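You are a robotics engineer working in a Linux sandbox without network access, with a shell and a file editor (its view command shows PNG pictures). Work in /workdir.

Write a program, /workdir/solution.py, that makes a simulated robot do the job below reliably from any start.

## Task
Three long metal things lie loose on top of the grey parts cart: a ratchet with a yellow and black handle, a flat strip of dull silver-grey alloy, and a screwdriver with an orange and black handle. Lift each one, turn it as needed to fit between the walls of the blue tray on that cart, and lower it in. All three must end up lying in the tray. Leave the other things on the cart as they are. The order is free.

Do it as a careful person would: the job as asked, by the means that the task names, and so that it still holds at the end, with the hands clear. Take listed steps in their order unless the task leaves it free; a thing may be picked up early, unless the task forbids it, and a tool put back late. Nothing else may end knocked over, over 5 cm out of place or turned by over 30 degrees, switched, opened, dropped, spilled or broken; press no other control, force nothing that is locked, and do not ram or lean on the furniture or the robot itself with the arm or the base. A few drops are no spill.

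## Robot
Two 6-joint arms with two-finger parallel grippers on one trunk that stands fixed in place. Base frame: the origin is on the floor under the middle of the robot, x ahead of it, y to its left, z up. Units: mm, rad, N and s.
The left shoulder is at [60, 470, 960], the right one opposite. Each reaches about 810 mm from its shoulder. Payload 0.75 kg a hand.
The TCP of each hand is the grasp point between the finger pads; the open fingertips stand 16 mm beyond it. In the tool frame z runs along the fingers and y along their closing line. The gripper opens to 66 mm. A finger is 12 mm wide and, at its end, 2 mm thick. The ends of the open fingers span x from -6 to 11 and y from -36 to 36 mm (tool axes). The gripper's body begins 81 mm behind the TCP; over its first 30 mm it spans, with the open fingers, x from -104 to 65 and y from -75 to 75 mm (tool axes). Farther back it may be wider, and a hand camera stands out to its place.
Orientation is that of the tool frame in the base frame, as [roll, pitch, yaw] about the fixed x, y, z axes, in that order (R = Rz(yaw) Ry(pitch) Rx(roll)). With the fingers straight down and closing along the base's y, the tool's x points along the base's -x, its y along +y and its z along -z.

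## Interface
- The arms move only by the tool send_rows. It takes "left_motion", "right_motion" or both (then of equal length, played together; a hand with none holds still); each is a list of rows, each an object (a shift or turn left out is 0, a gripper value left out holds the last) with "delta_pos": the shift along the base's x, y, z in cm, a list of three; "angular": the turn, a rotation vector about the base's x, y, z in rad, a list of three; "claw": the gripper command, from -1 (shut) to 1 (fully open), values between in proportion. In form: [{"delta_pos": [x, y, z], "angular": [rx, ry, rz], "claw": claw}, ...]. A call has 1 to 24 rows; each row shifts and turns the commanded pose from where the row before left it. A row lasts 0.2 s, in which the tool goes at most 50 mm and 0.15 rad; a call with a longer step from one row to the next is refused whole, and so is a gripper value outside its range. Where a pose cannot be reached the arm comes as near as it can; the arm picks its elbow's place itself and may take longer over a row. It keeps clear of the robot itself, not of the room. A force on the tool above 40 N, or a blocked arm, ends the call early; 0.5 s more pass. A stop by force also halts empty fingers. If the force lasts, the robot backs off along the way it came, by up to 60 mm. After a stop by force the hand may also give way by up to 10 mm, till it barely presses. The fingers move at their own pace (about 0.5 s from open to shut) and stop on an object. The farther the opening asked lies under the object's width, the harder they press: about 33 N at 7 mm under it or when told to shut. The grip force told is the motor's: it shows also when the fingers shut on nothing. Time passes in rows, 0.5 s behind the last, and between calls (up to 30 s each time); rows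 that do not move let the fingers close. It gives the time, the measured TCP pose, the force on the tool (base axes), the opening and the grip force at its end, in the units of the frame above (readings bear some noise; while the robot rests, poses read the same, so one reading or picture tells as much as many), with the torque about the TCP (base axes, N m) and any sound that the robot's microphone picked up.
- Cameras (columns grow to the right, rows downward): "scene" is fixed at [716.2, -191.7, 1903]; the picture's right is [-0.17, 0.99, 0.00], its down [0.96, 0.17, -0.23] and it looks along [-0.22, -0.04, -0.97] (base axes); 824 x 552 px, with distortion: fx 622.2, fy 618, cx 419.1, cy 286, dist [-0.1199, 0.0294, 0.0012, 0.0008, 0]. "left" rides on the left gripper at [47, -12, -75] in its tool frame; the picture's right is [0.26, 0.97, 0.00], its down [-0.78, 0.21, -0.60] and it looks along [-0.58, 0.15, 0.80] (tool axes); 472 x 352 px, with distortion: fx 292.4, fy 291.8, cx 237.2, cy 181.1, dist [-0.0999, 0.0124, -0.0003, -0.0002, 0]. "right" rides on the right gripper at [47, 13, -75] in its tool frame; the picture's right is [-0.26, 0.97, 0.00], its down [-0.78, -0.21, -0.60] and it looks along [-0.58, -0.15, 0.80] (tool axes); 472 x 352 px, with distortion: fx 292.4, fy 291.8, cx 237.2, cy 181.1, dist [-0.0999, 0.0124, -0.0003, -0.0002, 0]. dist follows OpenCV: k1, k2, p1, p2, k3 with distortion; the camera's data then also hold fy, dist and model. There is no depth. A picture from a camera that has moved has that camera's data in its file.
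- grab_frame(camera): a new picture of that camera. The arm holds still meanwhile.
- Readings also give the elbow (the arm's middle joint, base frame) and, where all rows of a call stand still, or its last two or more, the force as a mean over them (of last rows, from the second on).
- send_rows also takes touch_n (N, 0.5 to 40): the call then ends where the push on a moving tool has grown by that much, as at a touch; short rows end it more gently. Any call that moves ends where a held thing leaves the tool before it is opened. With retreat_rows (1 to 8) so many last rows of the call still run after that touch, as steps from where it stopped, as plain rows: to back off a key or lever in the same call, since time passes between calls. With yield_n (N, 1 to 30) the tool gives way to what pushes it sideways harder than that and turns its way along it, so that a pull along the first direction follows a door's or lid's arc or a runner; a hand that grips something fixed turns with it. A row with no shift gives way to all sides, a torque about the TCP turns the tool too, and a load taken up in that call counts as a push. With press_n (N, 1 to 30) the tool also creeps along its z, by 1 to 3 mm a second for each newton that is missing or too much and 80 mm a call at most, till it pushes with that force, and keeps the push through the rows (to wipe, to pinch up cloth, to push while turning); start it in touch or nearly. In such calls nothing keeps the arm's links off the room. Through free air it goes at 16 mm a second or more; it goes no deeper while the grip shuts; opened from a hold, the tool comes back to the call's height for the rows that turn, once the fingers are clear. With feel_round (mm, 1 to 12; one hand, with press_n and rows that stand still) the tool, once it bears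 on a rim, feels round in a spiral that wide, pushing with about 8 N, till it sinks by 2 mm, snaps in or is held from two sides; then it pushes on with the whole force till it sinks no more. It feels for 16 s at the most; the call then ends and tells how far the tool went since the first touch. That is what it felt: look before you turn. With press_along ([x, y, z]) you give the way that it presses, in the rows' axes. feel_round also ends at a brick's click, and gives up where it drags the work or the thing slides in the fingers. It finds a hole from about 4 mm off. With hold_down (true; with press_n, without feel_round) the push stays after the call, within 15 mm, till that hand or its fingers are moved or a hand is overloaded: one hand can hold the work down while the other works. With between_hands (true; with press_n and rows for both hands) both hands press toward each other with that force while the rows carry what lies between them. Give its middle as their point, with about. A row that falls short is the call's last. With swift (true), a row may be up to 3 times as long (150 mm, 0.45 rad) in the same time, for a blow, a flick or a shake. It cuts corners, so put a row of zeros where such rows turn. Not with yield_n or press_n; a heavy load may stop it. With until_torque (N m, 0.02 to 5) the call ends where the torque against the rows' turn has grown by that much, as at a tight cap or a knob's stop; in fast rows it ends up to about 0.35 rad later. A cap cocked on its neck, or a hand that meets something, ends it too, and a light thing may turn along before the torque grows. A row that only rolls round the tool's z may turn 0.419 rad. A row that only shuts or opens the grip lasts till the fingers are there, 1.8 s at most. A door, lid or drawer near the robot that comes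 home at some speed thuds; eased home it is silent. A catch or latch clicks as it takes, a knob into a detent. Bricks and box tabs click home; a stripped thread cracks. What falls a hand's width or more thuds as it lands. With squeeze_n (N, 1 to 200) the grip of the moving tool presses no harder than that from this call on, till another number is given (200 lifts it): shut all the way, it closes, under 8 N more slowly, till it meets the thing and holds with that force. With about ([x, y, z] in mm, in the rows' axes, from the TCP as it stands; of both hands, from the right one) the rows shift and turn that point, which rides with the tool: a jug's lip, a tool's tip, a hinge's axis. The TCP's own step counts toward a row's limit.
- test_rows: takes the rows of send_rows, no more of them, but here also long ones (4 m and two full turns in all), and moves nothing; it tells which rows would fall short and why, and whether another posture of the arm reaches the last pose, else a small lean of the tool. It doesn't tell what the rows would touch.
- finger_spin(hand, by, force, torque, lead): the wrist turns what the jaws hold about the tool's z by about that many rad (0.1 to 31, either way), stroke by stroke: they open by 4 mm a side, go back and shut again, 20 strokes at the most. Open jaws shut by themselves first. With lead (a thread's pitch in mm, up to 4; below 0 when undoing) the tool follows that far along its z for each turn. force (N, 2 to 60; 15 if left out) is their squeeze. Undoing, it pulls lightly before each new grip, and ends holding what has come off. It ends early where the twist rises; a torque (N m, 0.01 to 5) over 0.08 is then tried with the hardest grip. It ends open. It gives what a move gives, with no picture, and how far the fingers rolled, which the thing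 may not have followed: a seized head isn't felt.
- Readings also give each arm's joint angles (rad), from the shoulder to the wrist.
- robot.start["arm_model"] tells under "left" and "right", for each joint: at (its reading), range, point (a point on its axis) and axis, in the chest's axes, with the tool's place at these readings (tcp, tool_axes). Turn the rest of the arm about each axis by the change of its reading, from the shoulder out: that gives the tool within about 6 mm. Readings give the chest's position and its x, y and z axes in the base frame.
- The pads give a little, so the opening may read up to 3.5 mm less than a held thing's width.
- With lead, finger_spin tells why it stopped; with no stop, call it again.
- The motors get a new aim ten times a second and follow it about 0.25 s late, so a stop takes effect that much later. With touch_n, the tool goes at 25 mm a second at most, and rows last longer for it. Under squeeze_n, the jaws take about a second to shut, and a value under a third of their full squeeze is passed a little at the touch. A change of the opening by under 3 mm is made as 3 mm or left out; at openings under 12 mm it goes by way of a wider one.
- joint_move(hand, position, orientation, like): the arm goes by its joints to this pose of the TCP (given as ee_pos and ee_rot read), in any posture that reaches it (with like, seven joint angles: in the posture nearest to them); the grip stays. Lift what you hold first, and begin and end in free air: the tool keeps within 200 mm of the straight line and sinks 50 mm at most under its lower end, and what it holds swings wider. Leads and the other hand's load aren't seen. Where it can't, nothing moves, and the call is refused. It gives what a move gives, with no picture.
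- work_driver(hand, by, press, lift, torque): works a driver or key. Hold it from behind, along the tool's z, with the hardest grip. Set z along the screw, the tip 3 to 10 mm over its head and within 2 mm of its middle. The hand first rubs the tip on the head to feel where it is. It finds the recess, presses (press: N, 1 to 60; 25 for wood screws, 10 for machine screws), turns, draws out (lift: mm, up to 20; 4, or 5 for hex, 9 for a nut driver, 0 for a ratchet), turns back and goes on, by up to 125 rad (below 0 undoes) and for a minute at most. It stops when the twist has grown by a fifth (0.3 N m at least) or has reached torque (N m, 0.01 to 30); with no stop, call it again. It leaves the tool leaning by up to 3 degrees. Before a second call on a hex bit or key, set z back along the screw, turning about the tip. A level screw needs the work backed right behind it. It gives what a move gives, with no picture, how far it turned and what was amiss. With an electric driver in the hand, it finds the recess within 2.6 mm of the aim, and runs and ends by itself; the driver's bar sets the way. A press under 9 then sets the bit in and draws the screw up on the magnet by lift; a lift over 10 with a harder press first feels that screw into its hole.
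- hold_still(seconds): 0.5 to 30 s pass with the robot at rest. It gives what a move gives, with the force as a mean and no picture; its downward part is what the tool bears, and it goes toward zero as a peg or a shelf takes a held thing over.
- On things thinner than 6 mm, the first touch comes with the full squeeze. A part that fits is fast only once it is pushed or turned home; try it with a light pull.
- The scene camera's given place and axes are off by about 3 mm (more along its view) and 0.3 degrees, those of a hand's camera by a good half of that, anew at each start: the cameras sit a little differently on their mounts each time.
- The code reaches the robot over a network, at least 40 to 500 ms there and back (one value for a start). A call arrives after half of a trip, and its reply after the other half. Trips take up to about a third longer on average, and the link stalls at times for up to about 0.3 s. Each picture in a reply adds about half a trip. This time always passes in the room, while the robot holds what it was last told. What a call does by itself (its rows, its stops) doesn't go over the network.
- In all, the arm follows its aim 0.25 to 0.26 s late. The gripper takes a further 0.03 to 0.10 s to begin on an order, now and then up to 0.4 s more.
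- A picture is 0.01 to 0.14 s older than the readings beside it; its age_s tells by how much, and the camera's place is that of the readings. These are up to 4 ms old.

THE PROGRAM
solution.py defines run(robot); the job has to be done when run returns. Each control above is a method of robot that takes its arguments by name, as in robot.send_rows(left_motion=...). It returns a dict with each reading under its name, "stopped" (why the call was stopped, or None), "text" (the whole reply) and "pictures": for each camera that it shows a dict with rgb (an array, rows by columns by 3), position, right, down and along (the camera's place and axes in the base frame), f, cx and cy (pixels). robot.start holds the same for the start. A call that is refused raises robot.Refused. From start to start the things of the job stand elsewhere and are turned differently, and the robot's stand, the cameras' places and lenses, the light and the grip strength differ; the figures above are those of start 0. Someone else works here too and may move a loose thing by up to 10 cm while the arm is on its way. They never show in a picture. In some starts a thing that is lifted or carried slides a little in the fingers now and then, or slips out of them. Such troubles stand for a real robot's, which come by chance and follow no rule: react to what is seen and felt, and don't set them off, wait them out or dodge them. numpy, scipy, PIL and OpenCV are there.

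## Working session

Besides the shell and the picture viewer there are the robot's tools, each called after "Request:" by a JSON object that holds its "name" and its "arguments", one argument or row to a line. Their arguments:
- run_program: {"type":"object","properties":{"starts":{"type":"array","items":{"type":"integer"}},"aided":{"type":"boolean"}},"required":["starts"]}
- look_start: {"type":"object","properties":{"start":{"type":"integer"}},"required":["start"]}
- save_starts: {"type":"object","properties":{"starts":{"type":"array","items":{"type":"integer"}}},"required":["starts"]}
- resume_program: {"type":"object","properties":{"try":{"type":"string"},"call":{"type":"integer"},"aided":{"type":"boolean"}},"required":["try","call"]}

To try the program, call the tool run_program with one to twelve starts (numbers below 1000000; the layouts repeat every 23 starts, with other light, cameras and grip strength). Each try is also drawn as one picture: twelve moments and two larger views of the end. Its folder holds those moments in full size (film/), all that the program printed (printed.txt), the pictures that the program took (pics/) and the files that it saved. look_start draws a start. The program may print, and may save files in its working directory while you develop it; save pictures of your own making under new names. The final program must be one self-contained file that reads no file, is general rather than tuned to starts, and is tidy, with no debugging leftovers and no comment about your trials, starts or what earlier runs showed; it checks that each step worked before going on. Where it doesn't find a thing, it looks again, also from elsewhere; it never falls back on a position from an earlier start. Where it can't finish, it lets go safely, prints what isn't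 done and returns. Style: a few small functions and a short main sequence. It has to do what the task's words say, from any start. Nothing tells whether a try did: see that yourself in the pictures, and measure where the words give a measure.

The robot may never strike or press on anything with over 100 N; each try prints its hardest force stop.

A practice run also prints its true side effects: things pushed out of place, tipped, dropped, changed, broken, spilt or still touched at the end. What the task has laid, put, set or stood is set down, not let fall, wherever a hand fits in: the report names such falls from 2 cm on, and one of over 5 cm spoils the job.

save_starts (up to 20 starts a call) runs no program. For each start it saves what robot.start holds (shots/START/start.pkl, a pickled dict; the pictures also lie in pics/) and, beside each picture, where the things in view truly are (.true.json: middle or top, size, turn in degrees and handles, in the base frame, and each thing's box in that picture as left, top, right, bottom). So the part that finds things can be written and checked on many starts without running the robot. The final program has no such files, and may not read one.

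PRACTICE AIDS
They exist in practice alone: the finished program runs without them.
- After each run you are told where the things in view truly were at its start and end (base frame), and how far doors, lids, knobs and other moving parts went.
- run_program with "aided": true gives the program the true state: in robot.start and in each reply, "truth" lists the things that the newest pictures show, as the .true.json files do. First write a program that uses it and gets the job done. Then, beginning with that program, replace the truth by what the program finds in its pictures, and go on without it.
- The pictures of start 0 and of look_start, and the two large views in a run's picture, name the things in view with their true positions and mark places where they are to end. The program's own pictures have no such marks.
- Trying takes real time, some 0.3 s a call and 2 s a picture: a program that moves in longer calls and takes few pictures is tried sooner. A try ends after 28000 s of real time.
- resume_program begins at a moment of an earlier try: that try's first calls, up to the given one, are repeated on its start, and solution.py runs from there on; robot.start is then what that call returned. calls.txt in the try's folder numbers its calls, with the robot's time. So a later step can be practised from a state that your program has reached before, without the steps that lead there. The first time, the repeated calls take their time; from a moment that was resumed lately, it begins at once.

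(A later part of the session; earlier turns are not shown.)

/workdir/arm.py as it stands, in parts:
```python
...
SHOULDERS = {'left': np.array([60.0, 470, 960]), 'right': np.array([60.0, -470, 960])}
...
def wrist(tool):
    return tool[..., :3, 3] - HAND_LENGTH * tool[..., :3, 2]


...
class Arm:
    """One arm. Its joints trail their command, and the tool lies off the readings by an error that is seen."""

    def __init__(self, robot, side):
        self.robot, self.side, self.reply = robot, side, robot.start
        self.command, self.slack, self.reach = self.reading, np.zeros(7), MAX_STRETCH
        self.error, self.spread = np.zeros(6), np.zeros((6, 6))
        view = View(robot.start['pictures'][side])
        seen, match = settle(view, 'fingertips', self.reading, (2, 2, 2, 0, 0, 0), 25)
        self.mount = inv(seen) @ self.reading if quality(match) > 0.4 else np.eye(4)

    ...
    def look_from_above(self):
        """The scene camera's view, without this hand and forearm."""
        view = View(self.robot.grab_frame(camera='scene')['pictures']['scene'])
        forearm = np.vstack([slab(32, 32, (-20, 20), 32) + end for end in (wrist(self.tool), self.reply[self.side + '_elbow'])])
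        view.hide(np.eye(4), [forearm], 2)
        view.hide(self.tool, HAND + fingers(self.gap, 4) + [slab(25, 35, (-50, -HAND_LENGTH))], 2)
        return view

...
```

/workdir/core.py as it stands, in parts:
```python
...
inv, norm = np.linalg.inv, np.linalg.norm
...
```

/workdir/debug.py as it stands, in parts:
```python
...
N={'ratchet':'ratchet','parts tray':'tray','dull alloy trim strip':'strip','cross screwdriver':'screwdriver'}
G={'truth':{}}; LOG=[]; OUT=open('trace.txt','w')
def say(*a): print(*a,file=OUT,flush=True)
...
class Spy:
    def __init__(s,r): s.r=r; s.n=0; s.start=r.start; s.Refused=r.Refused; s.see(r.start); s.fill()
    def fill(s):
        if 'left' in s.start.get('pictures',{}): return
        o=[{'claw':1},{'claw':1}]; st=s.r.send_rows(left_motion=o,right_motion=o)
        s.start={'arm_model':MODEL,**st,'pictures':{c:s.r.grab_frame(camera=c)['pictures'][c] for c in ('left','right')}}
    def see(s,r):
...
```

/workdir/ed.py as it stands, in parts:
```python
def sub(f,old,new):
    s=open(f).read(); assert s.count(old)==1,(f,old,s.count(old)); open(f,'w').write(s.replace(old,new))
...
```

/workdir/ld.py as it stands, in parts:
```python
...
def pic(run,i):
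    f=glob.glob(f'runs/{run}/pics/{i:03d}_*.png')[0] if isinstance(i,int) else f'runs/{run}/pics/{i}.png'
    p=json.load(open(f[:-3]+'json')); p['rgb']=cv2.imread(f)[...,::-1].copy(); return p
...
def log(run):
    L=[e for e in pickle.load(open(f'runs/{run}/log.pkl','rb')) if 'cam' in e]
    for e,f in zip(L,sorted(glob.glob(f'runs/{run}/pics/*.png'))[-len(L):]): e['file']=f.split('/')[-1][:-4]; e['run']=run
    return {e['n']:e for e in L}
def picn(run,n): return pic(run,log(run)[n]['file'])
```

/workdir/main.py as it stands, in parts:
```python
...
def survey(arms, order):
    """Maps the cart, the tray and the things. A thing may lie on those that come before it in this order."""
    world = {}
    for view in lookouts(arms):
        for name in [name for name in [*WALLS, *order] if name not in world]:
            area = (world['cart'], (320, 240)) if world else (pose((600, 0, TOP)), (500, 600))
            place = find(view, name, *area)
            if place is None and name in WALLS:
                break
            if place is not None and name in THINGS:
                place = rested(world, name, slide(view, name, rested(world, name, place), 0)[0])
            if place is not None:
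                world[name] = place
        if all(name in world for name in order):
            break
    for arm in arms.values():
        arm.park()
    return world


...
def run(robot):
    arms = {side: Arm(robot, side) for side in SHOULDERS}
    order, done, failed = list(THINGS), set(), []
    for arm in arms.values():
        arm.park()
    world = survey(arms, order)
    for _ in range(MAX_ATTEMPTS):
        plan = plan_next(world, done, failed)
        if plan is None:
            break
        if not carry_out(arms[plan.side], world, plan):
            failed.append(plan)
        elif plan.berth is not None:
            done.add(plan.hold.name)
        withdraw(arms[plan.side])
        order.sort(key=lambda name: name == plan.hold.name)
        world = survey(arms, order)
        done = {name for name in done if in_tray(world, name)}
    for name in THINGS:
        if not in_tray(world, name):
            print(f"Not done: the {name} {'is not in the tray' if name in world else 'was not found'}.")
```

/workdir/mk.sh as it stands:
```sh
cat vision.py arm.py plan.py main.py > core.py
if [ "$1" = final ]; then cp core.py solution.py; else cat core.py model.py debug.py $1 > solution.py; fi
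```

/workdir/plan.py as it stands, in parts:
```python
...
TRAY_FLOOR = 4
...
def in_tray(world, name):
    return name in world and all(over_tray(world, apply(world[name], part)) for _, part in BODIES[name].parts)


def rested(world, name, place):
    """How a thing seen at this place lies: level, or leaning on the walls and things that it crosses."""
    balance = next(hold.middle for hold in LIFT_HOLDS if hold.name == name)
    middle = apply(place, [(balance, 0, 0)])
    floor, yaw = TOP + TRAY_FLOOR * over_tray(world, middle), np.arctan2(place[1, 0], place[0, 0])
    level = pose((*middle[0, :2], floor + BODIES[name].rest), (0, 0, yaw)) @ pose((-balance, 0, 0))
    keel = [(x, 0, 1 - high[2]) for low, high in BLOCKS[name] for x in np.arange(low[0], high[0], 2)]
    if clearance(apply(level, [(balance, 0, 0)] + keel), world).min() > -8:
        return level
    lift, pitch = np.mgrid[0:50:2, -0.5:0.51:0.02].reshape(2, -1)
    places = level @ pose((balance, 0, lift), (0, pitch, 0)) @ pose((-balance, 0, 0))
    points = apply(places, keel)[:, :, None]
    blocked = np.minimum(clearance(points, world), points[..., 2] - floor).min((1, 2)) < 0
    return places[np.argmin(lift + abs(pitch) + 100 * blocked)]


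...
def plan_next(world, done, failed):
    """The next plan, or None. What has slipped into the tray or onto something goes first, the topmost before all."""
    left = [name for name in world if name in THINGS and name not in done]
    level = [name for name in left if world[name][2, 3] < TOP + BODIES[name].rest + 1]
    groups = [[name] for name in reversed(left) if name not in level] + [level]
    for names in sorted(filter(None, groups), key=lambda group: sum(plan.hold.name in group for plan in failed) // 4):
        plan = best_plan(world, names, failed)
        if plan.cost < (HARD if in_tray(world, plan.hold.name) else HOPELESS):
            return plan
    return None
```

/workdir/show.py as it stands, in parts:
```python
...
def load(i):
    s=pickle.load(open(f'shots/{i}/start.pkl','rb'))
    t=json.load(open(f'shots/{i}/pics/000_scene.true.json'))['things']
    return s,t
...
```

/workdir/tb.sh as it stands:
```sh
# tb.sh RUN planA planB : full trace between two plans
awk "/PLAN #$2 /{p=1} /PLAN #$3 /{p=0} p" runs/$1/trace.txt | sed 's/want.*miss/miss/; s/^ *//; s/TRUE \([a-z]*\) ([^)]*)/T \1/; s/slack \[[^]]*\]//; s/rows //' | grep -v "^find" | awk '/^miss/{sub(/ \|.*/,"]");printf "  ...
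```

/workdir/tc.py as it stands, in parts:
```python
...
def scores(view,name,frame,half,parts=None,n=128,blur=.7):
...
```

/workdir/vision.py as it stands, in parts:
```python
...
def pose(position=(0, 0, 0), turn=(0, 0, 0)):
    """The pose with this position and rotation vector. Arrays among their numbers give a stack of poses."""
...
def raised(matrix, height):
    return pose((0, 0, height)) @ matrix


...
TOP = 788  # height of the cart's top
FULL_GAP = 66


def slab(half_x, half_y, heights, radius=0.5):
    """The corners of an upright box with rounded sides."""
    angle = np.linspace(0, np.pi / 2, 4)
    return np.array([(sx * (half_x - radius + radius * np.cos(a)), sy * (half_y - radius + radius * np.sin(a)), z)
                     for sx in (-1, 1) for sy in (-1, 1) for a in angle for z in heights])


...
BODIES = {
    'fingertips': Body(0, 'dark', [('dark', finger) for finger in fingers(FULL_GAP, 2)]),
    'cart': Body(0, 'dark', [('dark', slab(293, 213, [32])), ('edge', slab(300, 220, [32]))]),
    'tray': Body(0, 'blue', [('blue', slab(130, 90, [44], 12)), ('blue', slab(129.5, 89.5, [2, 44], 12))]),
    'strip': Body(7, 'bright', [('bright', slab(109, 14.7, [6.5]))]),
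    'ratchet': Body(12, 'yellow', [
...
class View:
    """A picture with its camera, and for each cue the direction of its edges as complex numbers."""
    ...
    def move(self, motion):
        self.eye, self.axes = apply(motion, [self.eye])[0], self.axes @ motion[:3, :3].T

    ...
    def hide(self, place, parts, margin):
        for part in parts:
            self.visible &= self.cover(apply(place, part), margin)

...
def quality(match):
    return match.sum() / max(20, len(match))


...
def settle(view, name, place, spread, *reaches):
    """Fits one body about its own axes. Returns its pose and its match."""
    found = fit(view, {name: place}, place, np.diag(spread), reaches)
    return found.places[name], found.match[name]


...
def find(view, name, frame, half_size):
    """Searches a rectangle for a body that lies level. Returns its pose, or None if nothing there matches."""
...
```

```bash
cd /workdir && for r in 020_start48 020_start50 020_start49; do echo == $r; grep -E "TRUE|PLAN|DROP|put " runs/$r/trace.txt | sed 's/TRUE \([a-z]*\) ([^)]*)/T \1/; s/^ *//' | cut -c1-80 | awk '/DROP/{p=1} p&&/put True/{q=2} p{print} q{q--; if(!q)p=0}'; done
```

```text
== 020_start48
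DROP strip 0.54
put False 67
T strip uvz [23.7 87.3 40. ] yaw 46.0 tilt 18 z 4.0..75.0
PLAN #76 strip   2.4 l0 s -37 p   4 at   1  43 | st 503 tw   52 r  -0 c  8 | st 
T strip uvz [ 24.4  86.5 124. ] yaw 46.0 tilt 16 z 89.0..159.0
T strip uvz [-43.9  -0.5  99. ] yaw 89.0 tilt 15 z 85.0..113.0
T strip uvz [-43.8   2.3  72. ] yaw 90.0 tilt 13 z 60.0..85.0
T strip uvz [-45.9   3.1  57. ] yaw 90.0 tilt 14 z 45.0..69.0
put True 112
T strip uvz [-43.   3.  11.] yaw 91.0 tilt 0 z 4.0..18.0
DROP screwdriver 0.83
put False 139
T screwdriver uvz [ 22.8 -25.3  25. ] yaw 68.0 tilt 93 z 2.0..48.0
PLAN #143 screw  15.2 l1 s -39 p   4 at  -1  -1 | st 459 tw  -97 r -26 c  5 | st
T screwdriver uvz [ 22.  -25.9  26. ] yaw 72.0 tilt 91 z 2.0..49.0
T screwdriver uvz [ 21.9 -27.3 109. ] yaw 72.0 tilt 91 z 86.0..132.0
T screwdriver uvz [  2.7  -3.  105. ] yaw 89.0 tilt 108 z 82.0..128.0
T screwdriver uvz [ 3.   2.7 80. ] yaw 88.0 tilt 108 z 57.0..102.0
T screwdriver uvz [ 3.7  3.3 66. ] yaw 88.0 tilt 108 z 44.0..89.0
put True 175
T screwdriver uvz [ 1.6  2.8 16. ] yaw 87.0 tilt 101 z -10.0..43.0
== 020_start50
DROP strip 0.82
put False 30
T strip uvz [11.3 36.8 34. ] yaw -83.0 tilt 12 z 4.0..63.0
PLAN #35 strip   4.2 r0 s -31 p  28 at  -1  -1 | st 547 tw   11 r  -1 c 19 | st 
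T strip uvz [  8.5  36.8 119. ] yaw -82.0 tilt 12 z 89.0..149.0
T strip uvz [-4.2  1.4 98. ] yaw -89.0 tilt 1 z 90.0..107.0
T strip uvz [ 1.4 -1.4 70. ] yaw -90.0 tilt 1 z 61.0..79.0
T strip uvz [-0.7 -0.7 52. ] yaw -90.0 tilt 1 z 44.0..60.0
put True 70
T strip uvz [ 1.4  0.  11. ] yaw -91.0 tilt 0 z 4.0..18.0
DROP ratchet 0.55
put False 136
T ratchet uvz [119.5  -2.8  13. ] yaw -94.0 tilt 126 z -12.0..37.0
PLAN #140 ratch  24.6 r1 s  34 p -28 at  -2 -43 | st 561 tw   28 r -29 c  5 | st
T ratchet uvz [121.6  -3.5  99. ] yaw -96.0 tilt 127 z 66.0..132.0
T ratchet uvz [ 36.6  -7.7 105. ] yaw -88.0 tilt 103 z 84.0..127.0
T ratchet uvz [ 42.9 -15.6  87. ] yaw -91.0 tilt 100 z 66.0..108.0
T ratchet uvz [48.  -7.9 65. ] yaw -91.0 tilt 102 z 44.0..87.0
put True 176
T ratchet uvz [ 45.7 -17.1  20. ] yaw -91.0 tilt 91 z 1.0..38.0
== 020_start49
DROP strip 0.74
put False 28
T strip uvz [-11.8  51.1  35. ] yaw 74.0 tilt 13 z 4.0..67.0
PLAN #32 strip   0.0 l0 s   0 p   0 at   0   0 | st 473 tw   74 r  -0 c 29 | st 
T strip uvz [-11.1  51.8 121. ] yaw 74.0 tilt 13 z 89.0..152.0
T strip uvz [-5.5  7.2 89. ] yaw 89.0 tilt 4 z 80.0..99.0
T strip uvz [ 0.7  2.1 68. ] yaw 90.0 tilt 3 z 60.0..77.0
T strip uvz [-1.4  1.4 53. ] yaw 90.0 tilt 3 z 44.0..62.0
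put True 65
T strip uvz [ 1.4 -0.  11. ] yaw 90.0 tilt 0 z 4.0..18.0
DROP ratchet 0.39
put False 135
T ratchet uvz [120.2   0.7  16. ] yaw -89.0 tilt 0 z 0.0..33.0
PLAN #140 ratch  36.4 r1 s  47 p -38 PULL  -5  26 | st 560 tw   18 r -19 c  5 | 
T ratchet uvz [145.1   8.1  16. ] yaw -89.0 tilt 0 z 0.0..33.0
PLAN #168 ratch  16.0 l1 s  32 p -14 at   0 -49 | st 570 tw  103 r  19 c  2 | st
T ratchet uvz [147.9   8.   16. ] yaw -91.0 tilt 1 z 0.0..33.0
T ratchet uvz [148.7  10.1 101. ] yaw -91.0 tilt 2 z 83.0..118.0
T ratchet uvz [ 48.7  -4.4 113. ] yaw -89.0 tilt 8 z 93.0..132.0
T ratchet uvz [48.8  1.3 80. ] yaw -89.0 tilt 8 z 60.0..100.0
T ratchet uvz [49.5  0.6 65. ] yaw -88.0 tilt 7 z 45.0..85.0
put True 204
T ratchet uvz [48.1  0.6 20. ] yaw -88.0 tilt 0 z 4.0..37.0
```

```bash
cd /workdir && export OMP_NUM_THREADS=1; cat > ds.py <<'E'
import glob,pickle,numpy as np
for d in sorted(glob.glob('runs/0[12]*')):
    try: L=[e for e in pickle.load(open(d+'/log.pkl','rb')) if 'cam' in e and 'truth' in e]
    except Exception: continue
    out=[]
    for a,b in zip(L,L[1:]):
        if not b.get('plan'): continue
        tgt=b['plan'][0][0] if not isinstance(b['plan'][0],str) else b['plan'][0]
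        for n,v in b['truth'].items():
            if n in a['truth'] and np.linalg.norm(np.subtract(v[:2],a['truth'][n][:2]))>20 and (n!=tgt or b['stage']=='pinch'):
                out.append(f"{n[:5]} {np.linalg.norm(np.subtract(v[:2],a['truth'][n][:2])):.0f} #{b['n']} {a['stage']}>{b['stage']}({tgt[:5]})")
    if out: print(d[5:],out[:4])
E
python ds.py
```

```text
Traceback (most recent call last):
  File "/workdir/ds.py", line 8, in <module>
    tgt=b['plan'][0][0] if not isinstance(b['plan'][0],str) else b['plan'][0]
        ~~~~~~~~~~~~^^^
IndexError: invalid index to scalar variable.
```

```bash
cd /workdir && export OMP_NUM_THREADS=1; sed -i "s/glob.glob('runs\/0\[12\]\*')/[x for x in glob.glob('runs\/*') if x[5:8]>='012']/" ds.py; python ds.py; ls runs | awk '$0>="012"' | wc -l
```

```text
012_start13 ['ratch 47 #21 pinch>pinch(ratch)', 'screw 30 #25 pinch>pinch(screw)', 'ratch 50 #118 pinch>pinch(ratch)']
013_start19 ['tray 30 #7 survey>pinch(strip)']
014_start29 ['strip 30 #103 pinch>pinch(strip)']
014_start31 ['ratch 69 #83 survey>pinch(ratch)']
014_start33 ['screw 58 #36 pinch>pinch(screw)']
014_start37 ['strip 93 #11 pinch>pinch(strip)']
018_start36 ['ratch 80 #76 pinch>pinch(ratch)', 'tray 23 #114 pinch>survey(ratch)', 'screw 24 #114 pinch>survey(ratch)']
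018_start38 ['strip 60 #9 pinch>pinch(strip)']
018_start42 ['screw 30 #46 survey>pinch(screw)']
018_start46 ['ratch 56 #83 survey>pinch(ratch)']
020_start47 ['strip 53 #120 pinch>pinch(screw)']
38
```

```bash
cd /workdir && export OMP_NUM_THREADS=1; mkdir -p v020 && cp vision.py arm.py plan.py main.py v020/; cat ed.py; python - <<'E'
from ed import *
sub('vision.py',"slab(293, 213, [32])","slab(292.4, 212.5, [32])")
sub('vision.py',"FULL_GAP = 66\n","AHEAD = pose((600, 0, TOP))  # the middle of the area in which the cart is sought\nFULL_GAP = 66\n")
open('vision.py','a').write('''

def scene_mount(picture):
    """How far the scene camera sits off its given place along its view, as the cart's size in its picture tells."""
    view, best, depth = View(picture), 0.5, 0
    for height in (-7, 0, 7):
        place = find(view, 'cart', raised(AHEAD, height), (500, 600))
        if place is not None:
            place, match = settle(view, 'cart', place, (3, 3, 8, 0, 0, 0.01), 6, 4)
            best, depth = max((best, depth), (quality(match), (TOP - place[2, 3]) / view.axes[2, 2]))
    return pose(depth * view.axes[2])
''')
sub('arm.py',"def __init__(self, robot, side):\n        self.robot, self.side, self.reply = robot, side, robot.start","def __init__(self, robot, side, overhead):\n        self.robot, self.side, self.overhead, self.reply = robot, side, overhead, robot.start")
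sub('arm.py',"""['pictures']['scene'])
        forearm = np.vstack([slab(32, 32, (-20, 20), 32) + end for end in (wrist(self.tool), self.reply[self.side + '_elbow'])])
        view.hide(np.eye(4), [forearm], 2)
""","""['pictures']['scene'])
        view.move(self.overhead)
        joint, elbow = slab(32, 32, (-20, 20), 32), self.reply[self.side + '_elbow']
        view.hide(np.eye(4), [np.vstack([joint + elbow, joint + wrist(self.tool)])], 2)
""")
sub('main.py',"(pose((600, 0, TOP)), (500, 600))","(AHEAD, (500, 600))")
sub('main.py',"    arms = {side: Arm(robot, side) for side in SHOULDERS}","    overhead = scene_mount(robot.start['pictures']['scene'])\n    arms = {side: Arm(robot, side, overhead) for side in SHOULDERS}")
sub('main.py',"if in_tray(world, name)}\n    for","if in_tray(world, name) and lift_of(world, name) < TRAY_FLOOR + 3}\n    for")
sub('plan.py',"def rested(",'''def lift_of(world, name):
    """How far a thing lies above its rest on the cart's top."""
    return world[name][2, 3] - TOP - BODIES[name].rest


def rested(''')
sub('plan.py',"world[name][2, 3] < TOP + BODIES[name].rest + 1]","lift_of(world, name) < 1]")
sub('debug.py',"for c in ('left','right')}}","for c in ('left','right','scene')}}")
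sub('debug.py',"G={'truth':{}}","G={'truth':{},'stage':None,'n':0}")
open('t6.py','a').write('''Arm.overhead=np.eye(4)
@functools.cache
def overhead(run): return scene_mount(pic(run,'000_scene'))
def sview(run,n):
    v=View(picn(run,n)); v.move(overhead(run)); return v
''')
E
sh mk.sh; cat > tc3.py <<'E'
from tc import *
from multiprocessing import Pool
def job(r):
    o=[]
    for n,e in log(r).items():
        if e['cam']!='scene' or e['stage']!='survey': continue
        v=sview(r,n); S=scores(v,'cart',AHEAD,(500,600)); far=[s for s in S if norm(s[1:3]-S[0][1:3])>20]
        o.append((S[0][0]/far[0][0],*S[0][1:3]))
    o=np.array(o); return f'{r[4:]} {o[:,0].min():.2f}/{np.ptp(o[:,1:],axis=0).max():.0f}'
if __name__=='__main__':
    R_={d.split('start')[1]:d[5:] for d in sorted(glob.glob('runs/*')) if glob.glob(d+'/pics/000_scene.png') and d[5:8]>='012'}
    print(Pool(2).map(job,list(R_.values()),1))
E
python tc3.py
```

```text
def sub(f,old,new):
    s=open(f).read(); assert s.count(old)==1,(f,old,s.count(old)); open(f,'w').write(s.replace(old,new))
def between(f,a,b,new):
    s=open(f).read(); i=s.index(a); j=s.index(b,i) if b else len(s); open(f,'w').write(s[:i]+new+s[j:])
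['start13 1.34/0', 'start19 1.89/0', 'start23 1.42/0', 'start24 2.02/0', 'start25 1.60/0', 'start26 1.67/0', 'start27 1.68/0', 'start28 1.80/2', 'start29 1.81/0', 'start30 2.01/0', 'start31 1.82/2', 'start33 2.04/0', 'start37 1.50/0', 'start43 1.55/0', 'start32 1.51/2', 'start34 1.77/2', 'start35 1.41/0', 'start36 1.38/0', 'start38 1.44/12', 'start39 1.40/2', 'start40 1.34/0', 'start41 1.77/0', 'start42 1.63/0', 'start44 1.67/0', 'start45 1.98/0', 'start46 1.79/2', 'start59 1.64/0', 'start47 2.05/0', 'start48 2.00/0', 'start49 1.72/0', 'start50 1.66/0']
```

```bash
cd /workdir; grep -E "find #[0-9]* (cart|tray)|PLAN|TRUE tray|False" runs/018_start38/trace.txt | cut -c1-130; grep -E "find #[0-9]* (cart|tray)|PLAN|TRUE tray|False" runs/019_start36/trace.txt | cut -c1-130
```

```text
      TRUE tray (487.0, 27.0, 811.0) uvz [ 0.  0. 23.] yaw -52.0 tilt 0 z 0.0..45.0
  find #3 cart [ 606.3 -121.8  788. ] 128.3 pitch 0
  find #3 tray [487.5  28.5 788. ] 38.3 pitch 0
PLAN #3 strip  35.2 l1 s  50 p -26 at   0   0 | st 567 tw  -32 r  -0 c  0 | st 542 tw  117 r  20 c 12
  pinch False 20
  find #24 cart [ 606.3 -121.8  788. ] 128.4 pitch 0
  find #24 tray [487.5  28.5 788. ] 38.3 pitch 0
PLAN #24 screw  14.6 r0 s -41 p  17 at   1 -43 | st 507 tw -119 r  -0 c  2 | st 557 tw  -17 r  -7 c  7
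  find #63 cart [ 606.3 -121.8  788. ] 128.3 pitch 0
  find #63 tray [487.9  29.1 788. ] 38.3 pitch 0
PLAN #63 ratch   2.7 r1 s  33 p -25 at  -1  46 | st 534 tw   11 r  -5 c 34 | st 547 tw  -14 r -11 c  8
  find #103 cart [ 606.4 -121.8  788. ] 128.3 pitch 0
  find #103 tray [488.4  28.3 788. ] 38.5 pitch 0
PLAN #103 strip  68.2 l0 s  95 p -29 PULL  70   2 | st 565 tw  141 r   3 c  1 | st 504 tw  130 r   3 c  1
      TRUE tray (477.0, 38.0, 811.0) uvz [-0.  0. 23.] yaw -52.0 tilt 0 z 0.0..45.0
  find #129 cart [ 596.5 -109.4  788. ] 128.3 pitch 0
  find #129 tray [478.1  40.2 788. ] 38.5 pitch 0
PLAN #129 strip  31.3 l0 s  46 p -24 at   1   3 | st 568 tw  142 r   7 c  2 | st 553 tw  -70 r  12 c  3
  find #171 cart [ 596.6 -109.5  788. ] 128.3 pitch 0
  find #171 tray [478.1  40.1 788. ] 38.5 pitch 0
      TRUE tray (476.0, 104.0, 811.0) uvz [ 0.  0. 23.] yaw -4.0 tilt 0 z 0.0..45.0
  find #3 cart [660.7  86.8 788. ] 175.5 pitch 0
  find #3 tray [471.1 101.8 788. ] 85.5 pitch 0
PLAN #3 screw  22.0 r0 s -42 p  18 at  -6   3 | st 527 tw  -63 r  -2 c  2 | st 565 tw   25 r -25 c 12
      TRUE tray (474.0, 104.0, 811.0) uvz [ 0.  0. 23.] yaw -5.0 tilt 0 z 0.0..45.0
  find #41 cart [660.7  86.8 788. ] 175.5 pitch 0
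  find #41 tray [469.1 102.1 788. ] 85.1 pitch 0
PLAN #41 ratch  27.8 l0 s -66 p  22 PULL -41  -1 | st 561 tw  -87 r  22 c  6 | st 548 tw  -93 r  22 c  6
  find #68 cart [660.7  86.8 788. ] 175.5 pitch 0
  find #68 tray [469.1 102.1 788. ] 85.2 pitch 0
PLAN #68 ratch  21.2 l0 s  30 p  16 at   7  50 | st 571 tw  -69 r  29 c  4 | st 560 tw  128 r  14 c  9
  find #109 cart [661.5  86.7 788. ] 175.5 pitch 0
  find #109 tray [469.8 102.  788. ] 85.2 pitch 0
PLAN #109 strip  16.2 l1 s -17 p   4 at   4 -51 | st 539 tw   17 r  -0 c  4 | st 552 tw  122 r   7 c  2
  find #148 cart [661.5  86.7 788. ] 175.5 pitch 0
  find #148 tray [468.7 102.4 788. ] 85.2 pitch 0
```

Request:
{"name": "run_program", "arguments": {
  "starts": [47,51],
  "aided": true
}}

```text
start 47: the program ran to its end; ended at 294 s after 178 calls; force stops 0; side effects: none; picture: runs/021_start47/film.png
truly, at the start (base frame, mm): ratchet middle [605.0, -111.0, 804.0], turned -134.0 degrees; parts tray middle [491.0, 1.0, 811.0], turned -44.0 degrees; dull alloy trim strip middle [642.0, 98.0, 795.0], turned -44.0 degrees; cross screwdriver middle [397.0, -152.0, 803.0], turned -44.0 degrees; shampoo bottle middle [700.0, -400.0, 885.0], turned -134.0 degrees
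truly, at the end (base frame, mm): ratchet middle [450.0, 43.0, 808.0], turned -135.0 degrees; parts tray middle [487.0, 7.0, 811.0], turned -44.0 degrees; dull alloy trim strip middle [487.0, 10.0, 799.0], turned -133.0 degrees; cross screwdriver middle [530.0, -32.0, 807.0], turned 42.0 degrees; shampoo bottle middle [700.0, -400.0, 885.0], turned -134.0 degrees
PLAN #3 strip  36.2 l1 s  56 p -22 at  -1  -4 | st 568 tw  -18 r  -0 c  1 | st 563 tw -121 r -26 c  9
  put False 21
PLAN #25 strip  44.8 l1 s  88 p -14 PULL  17   2 | st 555 tw  -16 r  -4 c  2 | st 539 tw  -16 r  -4 c  3
PLAN #50 strip  31.8 l1 s  51 p -19 at   3   9 | st 563 tw  -19 r  -0 c  2 | st 555 tw -117 r -24 c  9
PLAN #92 screw  16.2 r0 s -39 p  14 at  -4 -50 | st 477 tw -106 r  -1 c  2 | st 555 tw   -5 r -12 c  4
  pinch False 98
PLAN #102 screw  27.0 r0 s -41 p  12 at  -2 -51 | st 492 tw  -98 r  -8 c  0 | st 560 tw   -7 r -14 c  4
PLAN #139 ratch   5.5 r1 s  34 p -22 at   0  49 | st 548 tw   13 r   7 c 29 | st 539 tw   -2 r  -7 c  6

start 51: the program ran to its end; ended at 193 s after 126 calls; force stops 0; side effects: none; picture: runs/021_start51/film.png
truly, at the start (base frame, mm): ratchet middle [594.0, 55.0, 804.0], turned -134.0 degrees; parts tray middle [480.0, 167.0, 811.0], turned -44.0 degrees; dull alloy trim strip middle [631.0, 264.0, 795.0], turned -44.0 degrees; cross screwdriver middle [386.0, 15.0, 803.0], turned -44.0 degrees; measuring set case middle [503.0, -875.0, 820.0], turned -134.0 degrees
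truly, at the end (base frame, mm): ratchet middle [514.0, 134.0, 808.0], turned -134.0 degrees; parts tray middle [482.0, 166.0, 811.0], turned -44.0 degrees; dull alloy trim strip middle [481.0, 167.0, 799.0], turned 46.0 degrees; cross screwdriver middle [448.0, 204.0, 807.0], turned 46.0 degrees
PLAN #3 ratch   7.9 l0 s  32 p   0 at   1 -46 | st 564 tw  -98 r  31 c  7 | st 459 tw -100 r  28 c 23
PLAN #45 strip   7.3 l1 s  27 p  -9 at   1  -1 | st 553 tw  -28 r  -1 c  3 | st 518 tw   93 r  -1 c  8
PLAN #87 screw   9.9 l0 s -41 p  -2 at  -1  47 | st 527 tw   10 r  -1 c  3 | st 492 tw   84 r   7 c  5
```

```bash
cd /workdir && sh tb.sh 021_start47 3 50; sh tb.sh 021_start47 92 102; grep -E "find #[0-9]* (cart)|TRUE tray" runs/021_start47/trace.txt | cut -c1-100
```

```text
PLAN #3 strip 36.2 l1 s 56 p -22 at -1 -4 | st 568 tw -18 r -0 c 1 | st 563 tw -121 r -26 c 9
#4 l 2 z 279.1 F [11.8 -3.2 3.2] gap 39.1 st 391 
#5 l 21 z 107.8 F [-21.8 11.9 -2.6] gap 39.1 st 553 miss [-1.4 1.5 -16.1]
#6 l 4 z 96.7 F [ 26.2 -15. -1.5] gap 39.1 st 548 miss [1.0 0.5 -2.5]
locate #7 err [1.2 2.0 -1.4 | 2.1 0.1 2.0] car 0.89/131 tra 0.76/70 str 0.77/149
#8 l 8 z 72.7 F [-20.3 11.3 1.8] gap 39.1 st 550 miss [-0.7 0.1 1.3]
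locate #9 err [1.7 2.4 -1.6 | 2.5 -0.3 2.1] car 0.88/126 tra 0.68/71 str 0.77/164
#10 l 4 z 50.1 F [-20.4 12.1 1.6] gap 39.1 st 555 miss [-0.8 0.2 0.0]
locate #11 err [2.8 3.6 -2.4 | 2.6 -0.4 2.0] car 0.84/133 tra 0.67/73 str 0.74/181
slide #12 strip 0.3
#13 l 3 z 34.8 F [-21.9 12. 2.3] gap 39.1 st 559 miss [-0.4 0.3 -0.5]
locate #14 err [3.7 4.3 -2.1 | 2.5 -0.3 1.9] car 0.82/112 tra 0.62/75 str 0.74/192
#15 l 2 z 31.3 F [-21.9 12.8 3.3] gap 39.1 st 561 miss [0.2 0.3 0.1]
#16 l 2 z 20.9 F [-22. 12.7 5.2] gap 38.9 st 564 miss [-0.7 -1.4 0.8]
#17 l 2 z 20.9 F [-9.7 5. 3.7] gap 33.8 st 564 
#18 l 1 z 18.9 F [ 17.8 -11.8 8.5] gap 33.6 st 563 miss [0.5 -1.1 0.9]
#19 l 2 z 19.2 F [ 3.9 -4. 6.6] gap 31.7 st 563 
slide #20 strip -1.1
pinch True 20
#21 l 14 z 77.8 F [-20.9 10.4 -2.4] gap 0.0 st 574 stopped in row 11 (left hand): the held thing left the tool; the commanded pose
put False 21
#22 l 2 z 75.7 F [16.6 -9.4 2.3] gap 8.1 st 573 
#23 l 11 z 177.6 F [-0.2 -0.3 -8.3] gap 8.1 st 578 miss [2.6 -1.2 -3.1]
#24 l 18 z 291.4 F [11.8 -3.8 6.3] gap 8.1 st 400 miss [0.5 -1.3 19.4]
T strip uvz [ 34.9 175.5 7. ] yaw -2.0 tilt 0 z 0.0..14.0
PLAN #25 strip 44.8 l1 s 88 p -14 PULL 17 2 | st 555 tw -16 r -4 c 2 | st 539 tw -16 r -4 c 3
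#26 l 2 z 290.9 F [12.1 -1.2 8.3] gap 39.1 st 399 
#27 l 20 z 112.6 F [-21.3 13.2 -2.8] gap 39.1 st 548 miss [-1.0 1.9 -14.9]
#28 l 3 z 102.6 F [ 3.8 -2.1 6. ] gap 39.1 st 547 miss [0.3 -0.2 -0.1]
locate #29 err [1.8 -1.0 -1.7 | 3.1 -1.0 2.3] car 0.75/161 tra 0.61/87 str 0.78/166
#30 l 9 z 73.2 F [ 3.5 -2.2 5.9] gap 39.1 st 542 miss [-1.1 0.3 -0.5]
locate #31 err [3.2 0.3 -0.7 | 2.7 -0.4 2.3] car 0.73/167 tra 0.43/97 str 0.76/172
#32 l 4 z 52.1 F [-20.2 11.7 2.4] gap 39.1 st 543 miss [-0.1 0.9 0.7]
locate #33 err [3.7 1.0 -0.3 | 2.4 0.1 2.7] car 0.69/180 tra 0.50/80 str 0.72/181
slide #34 strip 0.5
#35 l 4 z 35.6 F [-16.5 9.5 2.5] gap 39.1 st 546 miss [-0.2 -1.2 -0.4]
locate #36 err [3.9 2.0 0.1 | 2.6 0.4 3.0] car 0.71/169 tra 0.58/64 str 0.70/188
#37 l 2 z 30.0 F [ 1. -0.1 5.3] gap 39.1 st 544 miss [-1.8 1.1 -1.8]
#38 l 1 z 30.6 F [-17.2 10.1 2.6] gap 39.1 st 544 miss [-0.6 1.2 -1.2]
#39 l 2 z 24.9 F [-20.1 11.8 4.9] gap 38.9 st 549 miss [1.3 -4.0 4.7]
#40 l 2 z 25.1 F [-2.5 0.9 4.6] gap 33.8 st 548 
#41 l 2 z 19.3 F [-4. -0.7 8.2] gap 33.8 st 548 miss [-1.4 -1.5 1.6]
#42 l 2 z 19.5 F [ 1.3 -2.8 7.9] gap 31.3 st 548 
slide #43 strip 0.8
pinch True 43
#44 l 2 z 22.6 F [ -3. -0.5 -10. ] gap 31.3 st 549 miss [-0.9 3.5 -8.9]
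#45 l 4 z 32.7 F [ 23. -13.9 -6.1] gap 31.3 st 533 miss [0.7 1.2 1.2]
#46 l 3 z 22.7 F [ 4.1 -0.5 6. ] gap 31.3 st 529 miss [-1.0 0.1 3.2]
#47 l 2 z 21.8 F [ 7.1 -3.6 5.1] gap 39.1 st 529 
#48 l 11 z 131.7 F [-1.1 -0.6 -9.6] gap 39.1 st 536 miss [5.4 -1.4 2.3]
#49 l 18 z 287.2 F [11.9 -3.6 6.1] gap 39.1 st 397 miss [1.2 -0.8 15.2]
T strip uvz [ 18.6 173.7 7. ] yaw -1.0 tilt 0 z 0.0..14.0

PLAN #92 screw 16.2 r0 s -39 p 14 at -4 -50 | st 477 tw -106 r -1 c 2 | st 555 tw -5 r -12 c 4
#93 r 2 z 275.8 F [-0.7 0.8 -0.8] gap 42.1 st 390 
#94 r 21 z 116.6 F [-10.5 -17.5 -1.9] gap 42.1 st 506 miss [3.3 -1.6 -12.6]
#95 r 4 z 104.0 F [12. 17.8 -2.4] gap 42.1 st 498 miss [-0.6 0.9 -0.3]
locate #96 err [9.3 1.3 -0.7 | -3.7 -0.2 8.3] car 0.72/134 tra 0.82/90 scr 0.73/36 str 0.89/93
#97 r 13 z 77.2 F [11.8 17.8 -2.3] gap 42.1 st 478 miss [0.5 -0.6 1.6]
T screwdriver uvz [ 73.2 -182.3 15. ] yaw 0.0 tilt 0 z 0.0..31.0
locate #98 err [9.0 1.8 0.0 | -3.4 -0.3 8.6] car 0.81/143 tra 0.83/54 scr 0.06/56 str 0.88/63
pinch False 98
#99 r 2 z 77.4 F [ 7.6 12.9 -4.9] gap 49.9 st 477 
#100 r 13 z 185.4 F [ 0.2 -0.7 -9.2] gap 49.9 st 518 miss [2.3 3.4 0.1]
#101 r 18 z 280.1 F [11.7 3.2 3. ] gap 49.9 st 393 miss [-1.1 0.3 8.1]
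      TRUE tray (491.0, 1.0, 811.0) uvz [ 0. -0. 23.] yaw -44.0 tilt 0 z 0.0..45.0
  find #3 cart [ 631.2 -133.2  788. ] 135.5 pitch 0
  find #25 cart [ 631.2 -133.2  788. ] 135.5 pitch 0
  find #50 cart [ 631.2 -133.2  788. ] 135.5 pitch 0
      TRUE tray (488.0, 5.0, 811.0) uvz [-0.  0. 23.] yaw -44.0 tilt 0 z 0.0..45.0
  find #92 cart [ 631.2 -133.1  788. ] 135.5 pitch 0
  find #102 cart [ 631.2 -133.2  788. ] 135.5 pitch 0
      TRUE tray (487.0, 7.0, 811.0) uvz [-0.  0. 23.] yaw -44.0 tilt 0 z 0.0..45.0
  find #139 cart [ 631.1 -133.1  788. ] 135.5 pitch 0
  find #178 cart [ 631.2 -133.1  788. ] 135.5 pitch 0
```

```bash
cd /workdir && grep "TRUE strip" runs/018_start38/trace.txt | head -3 | cut -c1-120; sh tb.sh 018_start38 103 129; grep -h PULL runs/01[3-9]*/printed.txt runs/02*/printed.txt | wc -l
```

```text
      TRUE strip (649.0, 104.0, 795.0) uvz [ 39.1 175.1   7. ] yaw 0.0 tilt 0 z 0.0..14.0
      TRUE strip (670.0, 48.0, 795.0) uvz [ 96.1 157.1   7. ] yaw 0.0 tilt 0 z 0.0..14.0
      TRUE strip (677.0, 52.0, 796.0) uvz [ 97.3 165.1   8. ] yaw -2.0 tilt 2 z 0.0..15.0

PLAN #103 strip 68.2 l0 s 95 p -29 PULL 70 2 | st 565 tw 141 r 3 c 1 | st 504 tw 130 r 3 c 1
#104 l 2 z 291.7 F [ 2.7 -0.1 2.4] gap 38.9 st 398 
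#105 l 24 z 149.5 F [-13.7 5.9 -0.5] gap 38.9 st 500 
#106 l 9 z 103.1 F [-25.5 11.1 -1.9] gap 38.9 st 567 miss [-2.5 1.7 -16.1]
#107 l 16 z 93.0 F [ 26.9 -12.5 -2.1] gap 38.9 st 541 miss [2.0 1.2 -1.8]
locate #108 err [0.6 0.2 2.6 | 0.3 -1.4 -0.4] car 0.84/81 tra 0.40/95 str 0.86/89 rat 0.31/17
#109 l 6 z 69.0 F [-22.5 10.5 1.5] gap 38.9 st 547 miss [-3.6 -0.4 0.6]
#110 l 2 z 68.3 F [-25.4 10.4 -0.1] gap 38.9 st 551 miss [0.6 0.5 -0.1]
locate #111 err [1.6 -0.2 2.3 | 0.3 -0.9 -0.5] car 0.77/89 tra 0.43/101 str 0.87/107
#112 l 4 z 48.5 F [-22.9 10.8 4. ] gap 38.9 st 555 miss [-0.5 -0.7 0.2]
locate #113 err [2.5 -0.1 2.1 | 0.2 -0.5 -0.4] car 0.72/98 tra 0.43/108 str 0.82/126
#114 l 3 z 33.8 F [-23.4 12. 3.3] gap 38.9 st 559 miss [0.1 0.7 -0.4]
locate #115 err [2.7 -0.3 2.0 | 0.2 -0.3 -0.3] car 0.89/33 tra 0.42/107 str 0.80/143
#116 l 1 z 33.5 F [-9.3 5.8 4.4] gap 38.9 st 560 miss [2.1 -1.5 3.3]
#117 l 1 z 25.9 F [ 4.5 -2.8 4. ] gap 38.9 st 559 miss [-2.6 1.5 -4.3]
#118 l 2 z 33.2 F [-10.6 5.7 -4.4] gap 38.9 st 561 miss [2.7 -1.8 3.0]
#119 l 3 z 22.7 F [-23.2 11.6 7.3] gap 38.6 st 563 miss [-1.4 -0.3 3.0]
#120 l 2 z 21.7 F [-4.1 2.3 4.4] gap 33.6 st 563 
#121 l 2 z 19.7 F [-26.8 12.6 6.8] gap 33.1 st 564 miss [-1.0 -0.6 2.4]
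#122 l 2 z 19.6 F [-4.3 2.5 6.6] gap 31.3 st 564 
slide #123 strip 1.9
pinch True 123
#124 l 20 z 21.7 F [ 23.9 -12.5 -4.3] gap 31.3 st 503 miss [-0.1 -3.1 2.1]
#125 l 2 z 22.2 F [11.3 -7.5 -4.3] gap 39.1 st 502 
#126 l 15 z 117.1 F [16.5 -8.2 -5.2] gap 39.1 st 492 miss [1.0 4.3 -6.3]
#127 l 24 z 265.8 F [12.9 -4.1 4.3] gap 39.1 st 381 
#128 l 3 z 285.7 F [10.1 -3.7 4. ] gap 39.1 st 381 miss [2.1 -0.5 13.7]
T ratchet uvz [-65.9 -3.1 20. ] yaw -90.0 tilt 0 z 4.0..37.0
T tray uvz [-0. 0. 23.] yaw -52.0 tilt 0 z 0.0..45.0
T strip uvz [ 32.5 165. 7. ] yaw -3.0 tilt 0 z 0.0..14.0
T screwdriver uvz [45.7 4.9 19. ] yaw 89.0 tilt 0 z 4.0..35.0
24
```

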